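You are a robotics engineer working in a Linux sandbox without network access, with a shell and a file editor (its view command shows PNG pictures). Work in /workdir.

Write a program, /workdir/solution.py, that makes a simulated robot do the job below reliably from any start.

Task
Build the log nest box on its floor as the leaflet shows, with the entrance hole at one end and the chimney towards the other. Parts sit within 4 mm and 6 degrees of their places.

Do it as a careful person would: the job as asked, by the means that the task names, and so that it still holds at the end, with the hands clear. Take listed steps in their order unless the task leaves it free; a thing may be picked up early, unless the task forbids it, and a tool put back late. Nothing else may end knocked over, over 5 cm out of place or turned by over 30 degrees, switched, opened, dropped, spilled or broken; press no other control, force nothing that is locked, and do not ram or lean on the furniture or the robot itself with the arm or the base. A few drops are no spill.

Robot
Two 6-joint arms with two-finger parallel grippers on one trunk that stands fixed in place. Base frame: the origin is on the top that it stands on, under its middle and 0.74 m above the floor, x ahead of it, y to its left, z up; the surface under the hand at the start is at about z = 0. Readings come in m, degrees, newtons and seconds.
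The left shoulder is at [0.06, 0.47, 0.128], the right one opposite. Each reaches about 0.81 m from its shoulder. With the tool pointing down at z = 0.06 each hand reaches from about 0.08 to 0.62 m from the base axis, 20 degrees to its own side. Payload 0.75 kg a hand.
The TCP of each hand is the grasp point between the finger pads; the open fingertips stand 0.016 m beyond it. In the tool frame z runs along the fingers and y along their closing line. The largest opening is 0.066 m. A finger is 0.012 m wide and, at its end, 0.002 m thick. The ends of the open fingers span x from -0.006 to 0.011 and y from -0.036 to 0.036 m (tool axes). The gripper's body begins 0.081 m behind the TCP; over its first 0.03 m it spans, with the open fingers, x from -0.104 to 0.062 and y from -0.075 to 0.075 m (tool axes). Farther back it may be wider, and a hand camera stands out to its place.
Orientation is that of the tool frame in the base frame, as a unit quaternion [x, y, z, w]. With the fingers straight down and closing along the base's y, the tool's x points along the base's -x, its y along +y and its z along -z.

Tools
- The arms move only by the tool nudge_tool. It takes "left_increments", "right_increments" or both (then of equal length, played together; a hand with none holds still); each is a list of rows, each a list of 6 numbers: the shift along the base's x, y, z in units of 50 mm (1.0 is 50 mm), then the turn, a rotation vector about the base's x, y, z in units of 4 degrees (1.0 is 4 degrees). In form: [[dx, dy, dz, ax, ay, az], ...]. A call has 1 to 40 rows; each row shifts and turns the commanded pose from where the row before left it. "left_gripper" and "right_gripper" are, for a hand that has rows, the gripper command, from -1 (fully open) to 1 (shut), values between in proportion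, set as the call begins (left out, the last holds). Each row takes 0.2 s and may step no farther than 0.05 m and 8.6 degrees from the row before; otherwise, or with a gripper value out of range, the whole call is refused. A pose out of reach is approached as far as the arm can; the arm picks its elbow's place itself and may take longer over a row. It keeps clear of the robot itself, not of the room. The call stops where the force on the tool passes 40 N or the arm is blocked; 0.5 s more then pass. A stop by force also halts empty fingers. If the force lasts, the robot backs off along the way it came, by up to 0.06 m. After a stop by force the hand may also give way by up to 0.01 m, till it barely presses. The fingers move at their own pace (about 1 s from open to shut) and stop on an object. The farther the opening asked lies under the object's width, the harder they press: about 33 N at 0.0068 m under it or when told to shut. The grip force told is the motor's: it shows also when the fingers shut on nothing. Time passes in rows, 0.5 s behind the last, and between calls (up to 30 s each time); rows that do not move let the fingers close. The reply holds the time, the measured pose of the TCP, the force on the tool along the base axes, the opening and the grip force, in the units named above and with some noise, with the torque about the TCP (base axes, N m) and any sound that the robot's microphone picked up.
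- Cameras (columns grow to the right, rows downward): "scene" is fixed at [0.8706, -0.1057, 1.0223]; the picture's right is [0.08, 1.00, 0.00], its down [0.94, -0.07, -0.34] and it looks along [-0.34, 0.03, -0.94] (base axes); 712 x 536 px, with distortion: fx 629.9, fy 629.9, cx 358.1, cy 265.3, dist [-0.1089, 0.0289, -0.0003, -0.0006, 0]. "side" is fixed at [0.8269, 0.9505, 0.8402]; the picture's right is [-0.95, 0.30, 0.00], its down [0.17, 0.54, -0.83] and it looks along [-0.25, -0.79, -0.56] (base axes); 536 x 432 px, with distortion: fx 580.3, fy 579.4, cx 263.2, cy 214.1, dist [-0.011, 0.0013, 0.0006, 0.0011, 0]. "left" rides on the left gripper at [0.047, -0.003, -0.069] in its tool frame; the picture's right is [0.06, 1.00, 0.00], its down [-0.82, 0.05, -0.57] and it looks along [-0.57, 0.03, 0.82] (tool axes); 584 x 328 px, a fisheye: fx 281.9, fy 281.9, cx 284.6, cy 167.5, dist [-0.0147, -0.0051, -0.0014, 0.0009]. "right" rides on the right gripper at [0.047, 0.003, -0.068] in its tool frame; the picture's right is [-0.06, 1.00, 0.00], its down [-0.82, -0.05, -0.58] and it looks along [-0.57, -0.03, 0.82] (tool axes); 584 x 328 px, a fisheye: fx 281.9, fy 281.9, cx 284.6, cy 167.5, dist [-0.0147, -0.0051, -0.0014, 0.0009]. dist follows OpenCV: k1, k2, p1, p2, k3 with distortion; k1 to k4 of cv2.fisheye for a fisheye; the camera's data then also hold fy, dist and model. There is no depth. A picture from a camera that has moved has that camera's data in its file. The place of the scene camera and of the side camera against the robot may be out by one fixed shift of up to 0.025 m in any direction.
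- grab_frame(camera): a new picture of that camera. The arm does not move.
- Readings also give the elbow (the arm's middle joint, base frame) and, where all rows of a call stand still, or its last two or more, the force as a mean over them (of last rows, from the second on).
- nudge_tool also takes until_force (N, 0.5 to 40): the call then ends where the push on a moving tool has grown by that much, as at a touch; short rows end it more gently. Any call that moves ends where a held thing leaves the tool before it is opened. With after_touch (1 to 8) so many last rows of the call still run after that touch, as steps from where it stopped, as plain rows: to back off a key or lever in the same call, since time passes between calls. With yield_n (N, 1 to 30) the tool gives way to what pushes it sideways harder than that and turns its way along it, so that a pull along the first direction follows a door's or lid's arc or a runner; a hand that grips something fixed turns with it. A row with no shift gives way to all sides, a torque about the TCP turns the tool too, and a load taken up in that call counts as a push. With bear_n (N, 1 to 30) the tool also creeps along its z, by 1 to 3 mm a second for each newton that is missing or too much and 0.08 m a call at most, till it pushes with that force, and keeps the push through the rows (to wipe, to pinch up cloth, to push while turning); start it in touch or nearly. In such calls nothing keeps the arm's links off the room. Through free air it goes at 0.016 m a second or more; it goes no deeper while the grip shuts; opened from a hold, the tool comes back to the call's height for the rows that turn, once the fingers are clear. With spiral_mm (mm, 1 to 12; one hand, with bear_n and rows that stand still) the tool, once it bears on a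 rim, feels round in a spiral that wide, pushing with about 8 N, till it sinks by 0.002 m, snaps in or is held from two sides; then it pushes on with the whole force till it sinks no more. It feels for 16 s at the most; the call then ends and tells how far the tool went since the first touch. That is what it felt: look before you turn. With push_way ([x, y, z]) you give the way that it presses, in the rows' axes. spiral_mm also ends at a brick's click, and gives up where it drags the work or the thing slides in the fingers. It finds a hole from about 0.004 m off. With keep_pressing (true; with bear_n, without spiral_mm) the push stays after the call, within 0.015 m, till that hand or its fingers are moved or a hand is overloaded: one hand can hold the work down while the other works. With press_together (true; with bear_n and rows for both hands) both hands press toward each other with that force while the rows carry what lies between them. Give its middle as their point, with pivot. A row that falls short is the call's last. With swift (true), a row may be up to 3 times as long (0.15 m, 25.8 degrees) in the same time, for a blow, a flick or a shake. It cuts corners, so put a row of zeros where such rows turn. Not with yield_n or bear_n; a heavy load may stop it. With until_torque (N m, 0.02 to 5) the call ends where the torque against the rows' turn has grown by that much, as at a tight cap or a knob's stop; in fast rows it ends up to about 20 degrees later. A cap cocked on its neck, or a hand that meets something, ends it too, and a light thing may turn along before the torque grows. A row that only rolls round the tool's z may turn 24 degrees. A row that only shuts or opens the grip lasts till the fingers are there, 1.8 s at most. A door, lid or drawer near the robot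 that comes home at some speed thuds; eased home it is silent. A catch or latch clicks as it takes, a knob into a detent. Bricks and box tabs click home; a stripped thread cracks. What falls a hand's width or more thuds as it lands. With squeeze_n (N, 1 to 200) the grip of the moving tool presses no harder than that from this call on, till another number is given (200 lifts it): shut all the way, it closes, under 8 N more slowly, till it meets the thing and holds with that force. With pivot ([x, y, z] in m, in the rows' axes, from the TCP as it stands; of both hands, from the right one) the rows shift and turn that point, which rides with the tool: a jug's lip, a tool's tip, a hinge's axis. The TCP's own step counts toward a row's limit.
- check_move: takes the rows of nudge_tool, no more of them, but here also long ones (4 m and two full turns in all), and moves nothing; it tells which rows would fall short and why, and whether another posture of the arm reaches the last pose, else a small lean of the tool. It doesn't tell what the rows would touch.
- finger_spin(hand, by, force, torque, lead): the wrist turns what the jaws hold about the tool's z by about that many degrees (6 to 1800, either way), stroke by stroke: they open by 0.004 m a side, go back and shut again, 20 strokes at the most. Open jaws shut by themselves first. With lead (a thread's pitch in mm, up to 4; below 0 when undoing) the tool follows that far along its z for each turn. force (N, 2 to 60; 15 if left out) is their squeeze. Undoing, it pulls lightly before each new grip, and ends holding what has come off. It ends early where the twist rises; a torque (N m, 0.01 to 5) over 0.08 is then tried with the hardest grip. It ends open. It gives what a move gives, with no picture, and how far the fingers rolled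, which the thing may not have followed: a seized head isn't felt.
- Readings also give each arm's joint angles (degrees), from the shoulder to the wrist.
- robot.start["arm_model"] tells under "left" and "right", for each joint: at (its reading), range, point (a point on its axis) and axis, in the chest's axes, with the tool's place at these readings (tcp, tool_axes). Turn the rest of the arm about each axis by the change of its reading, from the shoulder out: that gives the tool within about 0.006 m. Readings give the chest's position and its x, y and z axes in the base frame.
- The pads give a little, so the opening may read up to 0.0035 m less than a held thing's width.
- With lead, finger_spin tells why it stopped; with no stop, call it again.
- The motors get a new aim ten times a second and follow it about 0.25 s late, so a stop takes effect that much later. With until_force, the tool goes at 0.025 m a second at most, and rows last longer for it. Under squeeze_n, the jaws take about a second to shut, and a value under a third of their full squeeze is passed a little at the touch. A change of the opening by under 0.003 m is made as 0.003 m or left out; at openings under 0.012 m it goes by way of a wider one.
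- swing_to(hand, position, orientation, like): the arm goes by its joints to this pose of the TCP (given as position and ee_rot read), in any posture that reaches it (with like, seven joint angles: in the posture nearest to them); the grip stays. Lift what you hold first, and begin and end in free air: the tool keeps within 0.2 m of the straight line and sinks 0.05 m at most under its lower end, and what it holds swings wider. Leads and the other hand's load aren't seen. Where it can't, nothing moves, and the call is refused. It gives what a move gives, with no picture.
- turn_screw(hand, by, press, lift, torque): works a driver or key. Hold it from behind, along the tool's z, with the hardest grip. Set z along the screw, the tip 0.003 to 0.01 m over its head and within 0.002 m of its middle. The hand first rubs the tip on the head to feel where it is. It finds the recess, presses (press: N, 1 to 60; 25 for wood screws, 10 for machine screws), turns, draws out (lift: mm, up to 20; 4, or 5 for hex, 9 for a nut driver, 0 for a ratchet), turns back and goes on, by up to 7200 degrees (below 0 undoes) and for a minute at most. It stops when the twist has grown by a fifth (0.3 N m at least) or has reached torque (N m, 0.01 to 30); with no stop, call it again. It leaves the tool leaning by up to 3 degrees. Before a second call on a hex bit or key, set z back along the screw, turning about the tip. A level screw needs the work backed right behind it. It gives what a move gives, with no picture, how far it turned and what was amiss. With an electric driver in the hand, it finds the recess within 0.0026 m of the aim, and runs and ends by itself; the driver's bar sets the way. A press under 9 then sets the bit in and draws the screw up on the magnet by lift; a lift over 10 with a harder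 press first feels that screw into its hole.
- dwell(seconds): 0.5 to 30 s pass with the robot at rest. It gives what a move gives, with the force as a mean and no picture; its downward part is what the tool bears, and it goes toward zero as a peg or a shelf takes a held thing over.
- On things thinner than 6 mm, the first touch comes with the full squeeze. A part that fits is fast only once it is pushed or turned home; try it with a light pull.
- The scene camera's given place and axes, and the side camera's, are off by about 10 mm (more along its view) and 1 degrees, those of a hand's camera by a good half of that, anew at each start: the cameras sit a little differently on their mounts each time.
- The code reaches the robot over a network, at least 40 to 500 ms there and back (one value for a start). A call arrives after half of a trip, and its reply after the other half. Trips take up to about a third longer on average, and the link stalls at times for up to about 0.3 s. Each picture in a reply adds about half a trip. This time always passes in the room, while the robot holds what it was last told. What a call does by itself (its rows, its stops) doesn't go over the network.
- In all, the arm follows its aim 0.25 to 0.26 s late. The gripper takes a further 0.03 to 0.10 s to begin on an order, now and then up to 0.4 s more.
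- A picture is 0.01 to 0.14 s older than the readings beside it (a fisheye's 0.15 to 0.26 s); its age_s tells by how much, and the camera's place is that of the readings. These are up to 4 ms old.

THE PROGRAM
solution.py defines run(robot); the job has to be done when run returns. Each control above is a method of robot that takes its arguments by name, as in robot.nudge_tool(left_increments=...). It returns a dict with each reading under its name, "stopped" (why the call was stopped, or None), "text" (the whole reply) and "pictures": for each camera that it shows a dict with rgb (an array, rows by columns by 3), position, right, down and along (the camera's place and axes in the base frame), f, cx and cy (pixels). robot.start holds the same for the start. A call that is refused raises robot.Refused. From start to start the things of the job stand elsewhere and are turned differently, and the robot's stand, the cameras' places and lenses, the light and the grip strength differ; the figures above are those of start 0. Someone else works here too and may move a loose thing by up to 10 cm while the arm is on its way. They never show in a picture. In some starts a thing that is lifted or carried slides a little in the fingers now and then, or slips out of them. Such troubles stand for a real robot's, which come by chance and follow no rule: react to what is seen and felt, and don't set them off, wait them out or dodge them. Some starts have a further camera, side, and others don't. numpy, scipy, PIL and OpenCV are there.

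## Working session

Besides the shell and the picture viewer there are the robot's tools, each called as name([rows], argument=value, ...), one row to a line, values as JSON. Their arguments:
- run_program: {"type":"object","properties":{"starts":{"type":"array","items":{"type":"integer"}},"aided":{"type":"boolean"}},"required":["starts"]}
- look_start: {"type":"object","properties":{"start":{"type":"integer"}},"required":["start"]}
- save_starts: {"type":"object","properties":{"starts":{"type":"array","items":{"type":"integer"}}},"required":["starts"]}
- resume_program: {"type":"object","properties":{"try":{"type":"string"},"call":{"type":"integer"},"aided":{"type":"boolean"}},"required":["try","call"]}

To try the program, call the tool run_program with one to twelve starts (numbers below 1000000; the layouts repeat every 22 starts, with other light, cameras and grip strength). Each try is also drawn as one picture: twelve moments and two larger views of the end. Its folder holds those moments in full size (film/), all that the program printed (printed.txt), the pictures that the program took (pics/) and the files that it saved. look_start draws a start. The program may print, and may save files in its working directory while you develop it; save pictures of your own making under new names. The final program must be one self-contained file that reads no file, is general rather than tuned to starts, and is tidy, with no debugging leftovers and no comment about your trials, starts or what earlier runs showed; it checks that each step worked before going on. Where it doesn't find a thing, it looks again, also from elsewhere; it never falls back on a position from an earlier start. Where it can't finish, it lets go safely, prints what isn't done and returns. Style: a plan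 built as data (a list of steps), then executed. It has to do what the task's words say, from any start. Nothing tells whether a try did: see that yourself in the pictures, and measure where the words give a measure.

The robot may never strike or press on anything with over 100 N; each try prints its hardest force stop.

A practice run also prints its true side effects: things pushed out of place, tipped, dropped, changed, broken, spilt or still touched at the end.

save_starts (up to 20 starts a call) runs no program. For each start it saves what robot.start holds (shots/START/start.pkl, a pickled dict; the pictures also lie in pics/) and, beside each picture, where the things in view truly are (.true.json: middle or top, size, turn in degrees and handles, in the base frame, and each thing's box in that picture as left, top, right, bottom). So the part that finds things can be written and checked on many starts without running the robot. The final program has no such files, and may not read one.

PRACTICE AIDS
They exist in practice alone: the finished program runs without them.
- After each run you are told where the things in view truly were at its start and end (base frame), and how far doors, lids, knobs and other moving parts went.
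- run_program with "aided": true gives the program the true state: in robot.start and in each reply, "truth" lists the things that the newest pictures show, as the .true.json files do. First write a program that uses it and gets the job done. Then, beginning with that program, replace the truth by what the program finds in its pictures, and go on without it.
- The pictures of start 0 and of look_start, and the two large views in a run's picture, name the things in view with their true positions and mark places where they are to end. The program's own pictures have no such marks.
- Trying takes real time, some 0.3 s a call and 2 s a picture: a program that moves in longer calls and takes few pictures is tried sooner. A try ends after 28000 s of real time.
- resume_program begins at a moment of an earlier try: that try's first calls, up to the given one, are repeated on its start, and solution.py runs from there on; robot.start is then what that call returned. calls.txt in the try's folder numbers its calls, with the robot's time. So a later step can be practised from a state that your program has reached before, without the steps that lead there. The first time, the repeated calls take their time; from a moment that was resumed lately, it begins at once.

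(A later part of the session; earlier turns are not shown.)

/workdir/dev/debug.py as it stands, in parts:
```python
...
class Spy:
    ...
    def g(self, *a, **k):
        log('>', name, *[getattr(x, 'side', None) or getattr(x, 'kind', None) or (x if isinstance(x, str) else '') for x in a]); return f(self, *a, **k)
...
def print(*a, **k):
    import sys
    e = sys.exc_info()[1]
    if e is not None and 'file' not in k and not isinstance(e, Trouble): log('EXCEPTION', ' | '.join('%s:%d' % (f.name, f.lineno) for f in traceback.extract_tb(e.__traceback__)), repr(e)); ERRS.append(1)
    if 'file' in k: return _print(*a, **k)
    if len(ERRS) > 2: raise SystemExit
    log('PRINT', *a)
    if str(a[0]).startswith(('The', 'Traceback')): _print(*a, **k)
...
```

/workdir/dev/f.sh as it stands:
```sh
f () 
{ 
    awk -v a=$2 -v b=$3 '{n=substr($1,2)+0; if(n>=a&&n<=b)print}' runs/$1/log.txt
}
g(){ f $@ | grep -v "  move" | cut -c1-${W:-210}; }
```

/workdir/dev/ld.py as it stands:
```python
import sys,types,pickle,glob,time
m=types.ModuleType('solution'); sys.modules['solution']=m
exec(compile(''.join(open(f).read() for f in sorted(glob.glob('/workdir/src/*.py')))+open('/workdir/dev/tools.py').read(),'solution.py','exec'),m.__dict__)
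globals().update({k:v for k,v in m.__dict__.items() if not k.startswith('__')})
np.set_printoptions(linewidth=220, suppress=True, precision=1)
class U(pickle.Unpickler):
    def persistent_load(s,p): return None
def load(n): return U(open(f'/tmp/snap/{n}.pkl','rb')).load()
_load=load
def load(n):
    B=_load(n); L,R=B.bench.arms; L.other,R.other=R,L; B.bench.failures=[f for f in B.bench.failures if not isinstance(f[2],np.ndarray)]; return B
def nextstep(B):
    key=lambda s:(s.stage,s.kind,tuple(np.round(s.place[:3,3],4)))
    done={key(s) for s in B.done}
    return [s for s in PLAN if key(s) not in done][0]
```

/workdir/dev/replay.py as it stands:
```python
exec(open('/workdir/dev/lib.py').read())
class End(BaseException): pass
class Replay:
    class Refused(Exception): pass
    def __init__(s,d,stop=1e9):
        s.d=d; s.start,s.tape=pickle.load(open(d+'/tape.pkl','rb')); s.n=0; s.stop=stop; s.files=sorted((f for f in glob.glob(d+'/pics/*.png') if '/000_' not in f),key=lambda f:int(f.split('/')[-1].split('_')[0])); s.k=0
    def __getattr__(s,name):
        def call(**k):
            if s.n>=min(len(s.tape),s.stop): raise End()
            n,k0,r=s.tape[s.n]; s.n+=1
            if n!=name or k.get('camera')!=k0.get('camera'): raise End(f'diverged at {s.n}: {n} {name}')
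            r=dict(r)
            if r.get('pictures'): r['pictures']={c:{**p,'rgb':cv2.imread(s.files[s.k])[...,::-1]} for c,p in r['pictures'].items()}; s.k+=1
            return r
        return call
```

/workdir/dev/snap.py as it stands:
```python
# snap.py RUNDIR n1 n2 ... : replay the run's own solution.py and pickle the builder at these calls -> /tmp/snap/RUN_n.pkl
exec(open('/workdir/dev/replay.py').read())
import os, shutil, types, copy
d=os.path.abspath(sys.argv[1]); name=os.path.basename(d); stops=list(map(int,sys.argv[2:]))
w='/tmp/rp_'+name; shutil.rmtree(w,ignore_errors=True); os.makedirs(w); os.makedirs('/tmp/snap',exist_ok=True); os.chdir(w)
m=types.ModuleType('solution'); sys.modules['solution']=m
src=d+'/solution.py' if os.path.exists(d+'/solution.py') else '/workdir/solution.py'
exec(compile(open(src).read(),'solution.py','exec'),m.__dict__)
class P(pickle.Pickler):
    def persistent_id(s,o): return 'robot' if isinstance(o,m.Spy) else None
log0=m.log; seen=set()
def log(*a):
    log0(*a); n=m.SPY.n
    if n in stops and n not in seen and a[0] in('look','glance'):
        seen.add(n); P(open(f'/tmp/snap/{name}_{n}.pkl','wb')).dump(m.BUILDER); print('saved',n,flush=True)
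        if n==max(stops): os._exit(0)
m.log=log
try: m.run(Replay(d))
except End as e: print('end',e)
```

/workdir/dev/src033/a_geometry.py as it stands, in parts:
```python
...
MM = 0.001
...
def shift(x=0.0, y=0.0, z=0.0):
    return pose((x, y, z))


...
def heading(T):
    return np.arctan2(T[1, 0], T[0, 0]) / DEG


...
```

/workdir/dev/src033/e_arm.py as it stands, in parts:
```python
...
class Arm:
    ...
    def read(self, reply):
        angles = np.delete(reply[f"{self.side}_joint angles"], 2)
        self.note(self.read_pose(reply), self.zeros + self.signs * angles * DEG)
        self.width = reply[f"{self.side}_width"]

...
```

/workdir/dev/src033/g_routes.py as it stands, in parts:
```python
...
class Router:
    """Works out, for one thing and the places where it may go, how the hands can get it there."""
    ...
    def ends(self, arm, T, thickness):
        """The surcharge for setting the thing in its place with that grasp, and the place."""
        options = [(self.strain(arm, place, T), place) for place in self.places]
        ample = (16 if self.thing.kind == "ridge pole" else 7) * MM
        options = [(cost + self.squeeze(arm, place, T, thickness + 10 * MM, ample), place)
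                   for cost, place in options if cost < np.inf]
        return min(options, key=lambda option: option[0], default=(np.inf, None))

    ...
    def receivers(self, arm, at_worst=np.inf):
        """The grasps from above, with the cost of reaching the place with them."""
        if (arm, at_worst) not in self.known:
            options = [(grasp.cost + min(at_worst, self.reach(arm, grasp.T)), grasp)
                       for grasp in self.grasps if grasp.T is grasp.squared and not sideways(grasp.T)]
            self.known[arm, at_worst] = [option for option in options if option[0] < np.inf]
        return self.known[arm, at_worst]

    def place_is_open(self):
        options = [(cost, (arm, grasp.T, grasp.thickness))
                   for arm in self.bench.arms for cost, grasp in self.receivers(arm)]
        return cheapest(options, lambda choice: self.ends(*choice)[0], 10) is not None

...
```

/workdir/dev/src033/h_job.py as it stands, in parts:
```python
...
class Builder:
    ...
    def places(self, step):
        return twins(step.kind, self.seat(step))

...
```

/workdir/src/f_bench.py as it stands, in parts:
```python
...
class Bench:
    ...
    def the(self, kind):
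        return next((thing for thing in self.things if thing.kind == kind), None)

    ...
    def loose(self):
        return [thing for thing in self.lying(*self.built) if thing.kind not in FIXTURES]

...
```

```bash
cd /workdir; export OMP_NUM_THREADS=1; . dev/f.sh; for s in 178 187 184; do echo == $s; grep -E "=== STEP (6|7|8)|PRINT|EXC" runs/035_start$s/log.txt | cut -c1-120; done; echo; W=170 g 035_start184 640 730 | grep -vE "opening|evidence" | tail -62
```

```text
== 178
[36 121s] PRINT Stage 2: the right arm was stopped: stopped in row 7 (right hand): the held thing left the tool; the com
[56 165s] PRINT Stage 2: the left arm was stopped: stopped in row 13 (right hand): the held thing left the tool; the com
[105 257s] PRINT Stage 2: the right arm was stopped: stopped in row 5 (right hand): the held thing left the tool; the co
[120 299s] PRINT Stage 2: the right arm was stopped: stopped in row 7 (right hand): the held thing left the tool; the co
[345 659s] === STEP 6 log [-56.   0.  78.]
[373 704s] === STEP 6 log [56. -0. 78.]
[400 751s] === STEP 7 log [ 0. 56. 90.]
[439 808s] === STEP 7 log [  0. -56.  90.]
[457 843s] === STEP 7 log [  0. -56.  90.]
[497 910s] === STEP 8 entrance gable [-56.   0.  90.]
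[556 1040s] === STEP 8 plain gable [56.  0. 90.]
[713 1348s] PRINT The nest box is built. No part is seen more than 4.1 mm beside its place.
== 187
[106 247s] PRINT Stage 3: the fingers met something on their way to the log.
[143 325s] PRINT Stage 3: the log is not where it was.
[290 546s] === STEP 6 log [-56.   0.  78.]
[317 592s] === STEP 6 log [56. -0. 78.]
[345 639s] === STEP 7 log [ 0. 56. 90.]
[372 682s] === STEP 7 log [  0. -56.  90.]
[388 719s] === STEP 7 log [  0. -56.  90.]
[423 774s] === STEP 8 entrance gable [-56.   0.  90.]
[483 894s] === STEP 8 plain gable [56.  0. 90.]
[689 1286s] PRINT The nest box is built. No part is seen more than 2.4 mm beside its place.
== 184
[323 510s] === STEP 6 log [-56.   0.  78.]
[364 570s] === STEP 6 log [56. -0. 78.]
[404 619s] === STEP 7 log [ 0. 56. 90.]
[432 654s] === STEP 7 log [  0. -56.  90.]
[450 685s] === STEP 7 log [  0. -56.  90.]
[478 733s] === STEP 8 entrance gable [-56.   0.  90.]
[522 807s] === STEP 8 plain gable [56.  0. 90.]
[724 1155s] PRINT The nest box is built. No part is seen more than 4.4 mm beside its place.

[643 1018s] look  +S r 233/252 d[ 0.1  0.3 -0.7 -0.1 -0.1  0.1] l 288/319 d[ 0.2 -1.2 -0.2  0.   0.   0.1] load 402/416 g[ 0.   0.   0.  -0.  -0.1 -0. ] floor 0/0 MOVED l
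[647 1022s] look  +S r 309/325 d[ 0.1 -0.2 -0.1 -0.  -0.   0. ] l 286/301 d[ 0.1  0.1 -0.3 -0.  -0.  -0. ] load 426/443 g[-0.1  0.  -0.  -0.  -0.   0. ] floor 3/4 2.0s
[651 1031s] > park left 
[654 1039s] look  +S r 349/366 d[ 0.1 -0.2 -0.8 -0.  -0.1  0.1] load 260/272 g[ 0.9  0.2  2.6 -0.1  0.7 -0. ] floor 0/0 1.2s
[654 1039s] > set_in right roof 
[654 1039s] > watch right  
[660 1058s] look  +S r 343/367 d[-0.1  0.8  0.1 -0.1  0.2  0.1] load 347/390 g[ 0.1  0.   0.2  0.  -0.  -0. ] l 260/349 d[ 0.7 -1.5  1.3  0.2  0.3 -0.1] floor 20/26 MOVED
[664 1063s] look  +S r 350/373 d[ 0.3  0.8  0.4  0.  -0.2  0.1] load 376/415 g[-0.1 -0.  -0.1  0.  -0.   0. ] l 293/365 d[ 0.6 -0.9  1.2  0.3  0.1 -0.1] floor 24/26 2.3s
[666 1070s] LOWER roof [-1.2 -2.7 19.9 -1.2 -0.6 17.7] -> [-0.5 -0.9  0.2 -0.5 -1.   0.1]
[669 1070s] look  +S r 354/375 d[-0.1 -0.2 -0.  -0.1  0.2 -0. ] load 364/399 g[ 0.  -0.   0.1 -0.   0.1  0. ] l 239/315 d[ 0.3 -0.2  0.2  0.2  0.1 -0. ] floor 20/26 2.4s
[669 1070s] misfit roof [-0.9 -1.1  0.2] dz -0.1
[669 1070s] > centre right roof 
[669 1070s] misfit roof [-2.   0.4  0.2] dz -0.2
[673 1075s] look  +S r 354/374 d[ 0.1  0.1  0.1  0.   0.  -0. ] load 366/395 g[ 0. -0. -0.  0.  0.  0.] l 245/310 d[ 0.1 -0.3  0.2  0.1  0.  -0. ] floor 17/26 2.5s
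[673 1075s] misfit roof [-2.5  0.4 -0.2] dz 0.0
[677 1079s] look  +S r 343/377 d[ 0.2  0.1 -0.   0.   0.  -0. ] load 355/398 g[-0.  -0.  -0.1  0.   0.  -0. ] l 245/311 d[ 0.1 -0.2  0.1  0.1  0.  -0. ] floor 22/26 2.5s
[677 1079s] misfit roof [-2.6  0.4 -0.3] dz 0.0
[681 1084s] look  +S r 351/372 d[ 0.   0.2 -0.1  0.   0.1 -0. ] load 363/394 g[ 0.3 -0.1  0.3 -0.   0.3  0.1] l 254/313 d[ 0.1 -0.2  0.2  0.1  0.  -0. ] floor 18/26 2.5s
[681 1084s] > let_go right
[686 1090s] look  +S r 356/362 d[ 0.6  0.2 -0.2 -0.1  0.1  0. ] l 281/338 d[-0.  -0.1  0.1  0.   0.  -0.1] floor 23/26 2.2s
[686 1090s] misfit roof [-2.4  0.1  0.2] dz -0.6
[686 1090s] === END True cpu 33
[687 1090s] glance scene
[687 1090s] === STEP 11 chimney [ 40.2   0.  216.6]
[687 1090s] > take left chimney  
[689 1100s] look  l 127/127 d[-0.4 -0.5 -0.5  0.2  0.  -0. ] floor 0/0 0.1s
[691 1101s] look  l 172/178 d[-0.1  0.1  0.2  0.   0.  -0. ] floor 0/0 0.1s
[695 1107s] look  l 141/156 d[ 0.  -0.1 -0.1  0.   0.  -0. ] load 75/90 g[-2.5  0.   1.5 -0.   1.3  0.3] floor 0/0 0.1s
[695 1107s] > set_in left chimney 
[695 1107s] > watch left  
[700 1124s] look  +S l 237/264 d[ 0.1 -0.4  0.4 -0.2  0.2  0.1] load 96/113 g[ 0.7 -0.1 -0.9  0.5  0.5 -0. ] r 321/370 d[-0.9 -0.2 -0.4  0.1  0.   0.2] floor 8/10 1.1s
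[704 1127s] look  +S l 241/270 d[-0.5  0.3  0.1  0.  -0.1 -0. ] load 105/122 g[-0.3  0.   0.8 -0.5 -1.3 -0.4] r 322/369 d[-0.1 -0.4 -0.1  0.  -0.  -0. ] floor 9/10 1.4s
[705 1132s] LOWER chimney [ 0.6 -2.1 12.2  0.6  1.5 14. ] -> [ 0.1  0.6 -1.7  0.1  1.5  0.6]
[708 1132s] look  +S l 224/248 d[-0.1  0.1  0.  -0.1 -0.1 -0.1] load 96/112 g[-0.3  0.   0.2 -0.   0.4 -0. ] r 318/364 d[-0.2 -0.1 -0.1  0.1  0.1 -0. ] floor 7/10 1.3s
[708 1132s] misfit chimney [-0.1  0.8 -0.2] dz -0.5
[709 1135s] LOWER chimney [ 0.  -0.4  9.5 -0.   0.4 12. ] -> [ 0.4 -0.9  0.6  0.4 -0.8  1.9]
[712 1135s] look  +S l 215/223 d[ 0.  -0.4  0.1  0.   0.  -0. ] load 89/98 g[ 0.8  0.  -0.8 -0.1  0.6  0. ] r 306/345 d[-0.1  0.3 -0.2 -0.  -0.  -0. ] floor 6/10 1.3s
[712 1135s] misfit chimney [0.4 0.5 1.5] dz -0.3
[712 1135s] > centre left chimney 
[712 1135s] misfit chimney [ 2.5 -0.2  1.6] dz -0.3
[716 1138s] look  +S l 222/230 d[-0.1 -0.3 -0.   0.   0.  -0. ] load 94/107 g[ 0.2 -0.   0.1 -0.1 -0.9 -0. ] r 297/339 d[-0.   0.2 -0.1 -0.  -0.   0. ] floor 6/10 1.3s
[716 1138s] misfit chimney [ 1.7 -0.6  1.5] dz -0.0
[716 1138s] > let_go left
[721 1143s] look  +S l 178/189 d[-0.  -0.3 -0.  -0.1  0.1  0.1] r 300/338 d[ 0.   0.1  0.1 -0.   0.  -0. ] floor 6/10 1.1s
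[721 1143s] === END True cpu 13
[722 1143s] glance scene
[722 1143s] > park left
[723 1151s] > park right
[724 1155s] misfit log [0.7 1.4 0. ] dz 0.0
[724 1155s] misfit entrance gable [2.7 1.8 0. ] dz 0.0
[724 1155s] misfit plain gable [2.5 0.8 0. ] dz 0.0
[724 1155s] misfit ridge pole [-2.5  3.7  0. ] dz 0.0
[724 1155s] misfit roof [-1.7  1.9  0. ] dz 0.0
[724 1155s] PRINT The nest box is built. No part is seen more than 4.4 mm beside its place.
```

```bash
cd /workdir; export OMP_NUM_THREADS=1; (timeout 1500 python3 dev/snap.py runs/035_start178 400 439 497 556 711 > /tmp/s1.txt 2>&1 & timeout 1500 python3 dev/snap.py runs/035_start187 345 372 423 483 687 > /tmp/s2.txt 2>&1 &) ; . dev/f.sh; W=200 g 035_start178 398 440 | grep -vE "opening|evidence|ROLL" | head -50; W=170 g 035_start178 640 720 | grep -E "misfit|STEP|centre|let_go" | tail -24; grep -h "MOVED leaflet" runs/035_*/log.txt | sed 's/.*MOVED leaflet/leaflet/' | cut -c1-60 | head -20
```

```text
[399 751s] look  +S r 235/256 d[ 0.1 -0.   0.   0.   0.  -0. ] l 319/353 d[-0.1  0.  -0.1 -0.   0.   0. ] floor 38/47 1.4s
[399 751s] === END True cpu 9
[400 751s] glance scene
[400 751s] === STEP 7 log [ 0. 56. 90.]
[400 751s] > take right log  
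[402 760s] look  r 164/171 d[ 0.5  0.4 -1.1 -0.  -0.  -0.1] floor 0/0 0.1s
[404 762s] look  r 184/196 d[ 0.1  0.   0.2 -0.   0.  -0.1] floor 0/0 0.1s
[409 770s] look  r 163/165 d[-0.1  0.2 -0.1  0.   0.   0.1] load 135/135 g[-0.6  0.   0.6 -0.6 -0.1 -0.2] floor 0/0 0.1s
[409 770s] > set_in right log 
[409 770s] > watch right  
[413 776s] look  +S r 254/269 d[ 0.2 -0.2  0.3 -0.   0.1 -0.1] load 154/164 g[-1.5 -0.1 -0.1  0.6  0.5  0. ] l 322/357 d[-0.2  0.  -0.   0.  -0.1  0. ] floor 25/31 1.5s
[417 781s] look  +S r 207/220 d[-0.1  0.3  0.   0.  -0.  -0. ] load 139/148 g[-0.   0.  -0.  -0.2 -0.   0. ] l 308/339 d[ 0.  -0.1 -0.   0.  -0.   0. ] floor 23/28 1.6s
[418 787s] LOWER log [-1.9 -0.1 15.4 -1.9 -0.  12.5] -> [-0.3  1.3  4.5 -0.3  1.1  4. ]
[421 787s] look  +S r 224/231 d[ 0.1  0.2  0.1 -0.  -0.1  0. ] load 122/128 g[ 0.4 -0.   0.   0.4  0.5  0.1] l 292/321 d[ 0.1 -0.1 -0.  -0.   0.  -0. ] floor 33/35 1.5s
[421 787s] misfit log [-0.4  1.2  4.1] dz -0.4
[421 787s] misfit log [-0.4  1.2  4.1] dz -0.4
[422 792s] RUB log 1 True sank 3.6
[425 792s] look  +S r 213/231 d[-0.1 -0.1 -0.1 -0.  -0.   0.1] load 119/134 g[-0.1  0.1 -0.1 -0.5 -0.1 -0. ] l 292/325 d[ 0.2  0.  -0.1  0.   0.  -0. ] floor 35/42 1.5s
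[425 792s] misfit log [-0.9  1.1  0.3] dz -0.5
[425 792s] > centre right log 
[425 792s] misfit log [-0.4  1.5  0.3] dz -0.5
[429 796s] look  +S r 217/228 d[ 0.   0.1 -0.1 -0.  -0.  -0. ] load 118/128 g[-0.1 -0.   0.   0.4  0.1  0. ] l 291/323 d[ 0. -0.  0. -0.  0.  0.] floor 35/39 1.5s
[429 796s] misfit log [-0.6  1.8  0.5] dz -0.6
[433 801s] look  +S r 218/227 d[-0.1  0.1  0.  -0.  -0.   0. ] load 125/132 g[ 0.3  0.   0.  -0.3  0.  -0. ] l 284/315 d[ 0.1 -0.1  0.  -0.   0.  -0. ] floor 31/35 1.4s
[433 801s] misfit log [-0.1  0.6  0.2] dz -0.8
[433 801s] > let_go right
[438 808s] look  +S r 351/370 d[-0.  -0.2 -0.1 -0.1  0.   0. ] l 316/342 d[ 0.   0.1 -0.1  0.   0.  -0. ] floor 31/36 1.5s
[438 808s] === END True cpu 15
[439 808s] glance scene
[439 808s] === STEP 7 log [  0. -56.  90.]
[439 808s] > clear_away entrance gable
[439 808s] > take left entrance gable  
[660 1249s] misfit roof [-1.5 -1.4  0.6] dz 0.8
[660 1249s] > centre left roof 
[660 1249s] misfit roof [-1.5 -1.  -0.5] dz 0.7
[664 1255s] misfit roof [-1.2 -0.3 -0.9] dz 0.6
[668 1262s] misfit roof [-1.2 -0.1 -1.1] dz 0.6
[668 1262s] > let_go left
[674 1270s] === STEP 11 chimney [ 40.2   0.  216.6]
[695 1313s] misfit chimney [-0.5 -0.6  9. ] dz -0.8
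[695 1313s] misfit chimney [-0.5 -0.6  9. ] dz -0.8
[701 1320s] misfit chimney [-0.6  0.5 -3.9] dz -0.4
[705 1325s] misfit chimney [-0.5 -1.2  0.3] dz 0.1
[705 1325s] > centre left chimney 
[705 1325s] misfit chimney [-1.3 -1.   0.3] dz 0.1
[705 1325s] > let_go left
[713 1348s] misfit log [-0.2  2.3  0. ] dz 0.0
[713 1348s] misfit plain gable [2.2 0.8 0. ] dz 0.0
[713 1348s] misfit ridge pole [-0.6  4.   0. ] dz 0.0
leaflet [-17.1 -26.5  -0.1  -0.    0.   -5.6] 0.7s
leaflet [-17.4  13.2  -0.   -0.    0.   -4.4] 2.2s
leaflet [ 4.  -4.2 -0.  -0.  -0.   0.3] 0.7s
leaflet [ 4.3 -1.9 -0.  -0.  -0.   0.6] 0.8s
leaflet [ 2.4  7.9 -0.  -0.  -0.   0.2] MOVED entrance gable
leaflet [ 3.4  0.7 -0.  -0.   0.  -0.9] 1.2s
leaflet [-0.4  3.1  0.   0.   0.  -0.3] 0.7s
leaflet [ 0.5 -3.4  0.   0.   0.  -0.1] 0.9s
leaflet [ 1.5 -2.8  0.   0.   0.   0.9] 1.7s
leaflet [ 0.4  3.5  0.   0.  -0.  -0.7] 2.2s
leaflet [-27.5   1.4  -0.   -0.    0.   -4.5] 1.9s
leaflet [ 27.2 -14.1   0.    0.   -0.    3.9] 2.3s
leaflet [-0.3 -5.3  0.  -0.   0.  -0.3] 0.9s
leaflet [ 0.1  3.2  0.  -0.  -0.  -0. ] 0.7s
leaflet [-0.1  3.7 -0.   0.   0.  -0.1] 0.2s
leaflet [-0.   5.8  0.   0.   0.  -0.5] 2.0s
leaflet [-0.2  4.3  0.   0.  -0.  -0.1] 2.7s
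```

```bash
cd /workdir; export OMP_NUM_THREADS=1; for i in $(seq 55); do [ -f /tmp/snap/035_start178_400.pkl -a -f /tmp/snap/035_start187_345.pkl ] && break; sleep 10; done; cat > dev/y5.py <<'E'
exec(open('/workdir/dev/ld.py').read())
for n in '035_start178_400','035_start187_345':
    B=load(n); b=B.bench; st=nextstep(B); L=b.the('leaflet'); T0=L.T; F=b.the('floor')
    print(n,'leaflet',L.T[:3,3]*1e3,'%.1f'%heading(L.T),'floor',F.T[:3,3]*1e3,'place',B.places(st)[0][:3,3]*1e3,'doubt',np.sqrt(np.diag(L.doubt))[[0,1,5]]*(1e3,1e3,57))
    th=[t for t in b.loose() if t.kind=='log'][0]
    for dx in 0,5,10,15,20,30,40,-300:
        L.T=shift(dx*MM)@T0; r=Router(b,th,B.places(st))
        o=sorted(((c+r.ends(a,g.T,g.thickness)[0],c,a.side) for a in b.arms for c,g in r.receivers(a)),key=lambda x:x[0])
        print('  dx',dx,'open',r.place_is_open(),[(round(x,1),round(c,1),s[0]) for x,c,s in o[:3]],len(o))
E
python3 dev/y5.py 2>&1 | sed 's/np.float64//g'
```

```text
035_start178_400 leaflet [297.  -19.4   0. ] -2.9 floor [432.5 -82.8  12. ] place [377.  -81.6 102.4] doubt [1.2 1.9 0.6]
  dx 0 open True [((0.0), (0.0), 'r'), ((0.0), (0.0), 'r'), ((0.1), (0.0), 'r')] 196
  dx 5 open True [((0.0), (0.0), 'r'), ((0.0), (0.0), 'r'), ((0.1), (0.0), 'r')] 196
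  dx 10 open True [((0.0), (0.0), 'r'), ((0.0), (0.0), 'r'), ((0.1), (0.0), 'r')] 196
  dx 15 open True [((0.0), (0.0), 'r'), ((0.0), (0.0), 'r'), ((0.1), (0.0), 'r')] 196
  dx 20 open True [((0.0), (0.0), 'r'), ((0.0), (0.0), 'r'), ((0.1), (0.0), 'r')] 196
  dx 30 open True [((0.0), (0.0), 'r'), ((0.0), (0.0), 'r'), ((0.1), (0.0), 'r')] 196
  dx 40 open True [((0.0), (0.0), 'r'), ((0.0), (0.0), 'r'), ((0.1), (0.0), 'r')] 196
  dx -300 open True [((0.0), (0.0), 'r'), ((0.0), (0.0), 'r'), ((0.1), (0.0), 'r')] 196
035_start187_345 leaflet [262. -24.   0.] -3.2 floor [403.6 -64.   12. ] place [347.7 -64.3 102.4] doubt [1.1 2.6 0.6]
  dx 0 open True [((0.0), (0.0), 'r'), ((0.0), (0.0), 'r'), ((0.1), (0.0), 'r')] 208
  dx 5 open True [((0.0), (0.0), 'r'), ((0.0), (0.0), 'r'), ((0.1), (0.0), 'r')] 208
  dx 10 open True [((0.0), (0.0), 'r'), ((0.0), (0.0), 'r'), ((0.1), (0.0), 'r')] 208
  dx 15 open True [((0.0), (0.0), 'r'), ((0.0), (0.0), 'r'), ((0.1), (0.0), 'r')] 208
  dx 20 open True [((0.0), (0.0), 'r'), ((0.0), (0.0), 'r'), ((0.1), (0.0), 'r')] 208
  dx 30 open True [((0.0), (0.0), 'r'), ((0.0), (0.0), 'r'), ((0.1), (0.0), 'r')] 208
  dx 40 open True [((0.0), (0.0), 'r'), ((0.0), (0.0), 'r'), ((0.1), (0.0), 'r')] 208
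  dx -300 open True [((0.0), (0.0), 'r'), ((0.0), (0.0), 'r'), ((0.1), (0.0), 'r')] 208
```

```bash
cd /workdir; ls; ls src dev | head -150; wc -l src/*.py; ls /tmp/snap 2>/dev/null | head -50; ps aux | grep python | head
```

```text
__pycache__
dev
pics
runs
shots
solution.py
src
start0
v
dev:
ba.py
base0.py
base1.py
cams0.pkl
cams5.pkl
cmp.py
debug.py
dims.py
ed.py
ends.py
f.sh
fake.py
fing.pkl
fing2.pkl
fs.py
kin0.py
last.py
ld.py
lib.py
lin.py
lin2.py
lin3.py
links.py
mk.sh
mont.py
neither.py
ov.py
p1.py
p2.py
p3.py
p4.py
peg.py
peg2.py
pine.py
raw.py
replay.py
rolls.py
rp.py
sh2.py
shape.pkl
show.py
snap.py
sol_019.py
sol_021.py
solution_debug_023.py
solution_final_024.py
solution_final_027.py
solution_final_031.py
solution_final_033.py
src022
src024
src027
src031
src033
startcams.pkl
stats.py
t1.py
t10.py
t11.py
t12.py
t13.py
t14.py
t2.py
t3.py
t4.py
t5.py
t6.py
t7.py
t8.py
t9.py
tints.py
tools.py
tr.sh
u1.py
u2.py
u3.py
u4.py
u5.py
u6.py
u7.py
u8.py
u9.py
up.py
v1.py
v2.py
v3.py
v4.py
v5.py
v6.py
v7.py
v8.py
v9.py
vis0.py
w1.py
w2.py
w3.py
w4.py
w5.py
w6.py
weak.py
wrap1.py
wrap_drag.py
wrap_hook.py
wrap_roll.py
wrap_tip.py
x1.py
x2.py
x3.py
x4.py
y1.py
y2.py
y3.py
y4.py
y5.py
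y6.py
y7.py
z1.py
z2.py
z3.py
z4.py
z5.py
z6.py
z7.py
z8.py
z9.py

src:
a_geometry.py
b_shapes.py
c_views.py
d_finding.py
e_arm.py
f_bench.py
g_routes.py
h_job.py
    94 src/a_geometry.py
   201 src/b_shapes.py
   285 src/c_views.py
   279 src/d_finding.py
   304 src/e_arm.py
   430 src/f_bench.py
   288 src/g_routes.py
   482 src/h_job.py
  2363 total
016_start500016_798.pkl
016_start500016_806.pkl
016_start500016_807.pkl
016_start500016_809.pkl
017_start20_575.pkl
017_start500002_673.pkl
017_start6_125.pkl
017_start6_128.pkl
018_start15_389.pkl
020_start114_26.pkl
020_start114_30.pkl
020_start117_68.pkl
020_start117_70.pkl
020_start117_72.pkl
020_start117_77.pkl
020_start117_82.pkl
020_start121_584.pkl
020_start121_625.pkl
020_start121_660.pkl
020_start121_664.pkl
020_start121_714.pkl
020_start121_743.pkl
020_start121_846.pkl
020_start121_850.pkl
022_start130_649.pkl
022_start130_653.pkl
022_start130_657.pkl
023_start147_273.pkl
023_start147_278.pkl
023_start147_281.pkl
023_start147_287.pkl
023_start147_810.pkl
023_start147_815.pkl
023_start147_822.pkl
023_start147_830.pkl
026_start156_150.pkl
026_start156_152.pkl
026_start156_159.pkl
026_start156_164.pkl
026_start163_157.pkl
026_start163_160.pkl
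026_start163_162.pkl
026_start163_169.pkl
028_start154_532.pkl
028_start154_535.pkl
028_start154_538.pkl
028_start154_547.pkl
028_start154_551.pkl
028_start154_556.pkl
028_start154_566.pkl
agent     7741  0.0  0.0   7696  3224 ?        S    22:30   0:00 timeout 1500 python3 dev/snap.py runs/035_start178 400 439 497 556 711
agent     7742  0.0  0.0   7696  3152 ?        S    22:30   0:00 timeout 1500 python3 dev/snap.py runs/035_start187 345 372 423 483 687
agent     7821  0.0  0.0   4320  2636 ?        S    22:33   0:00 grep python
```

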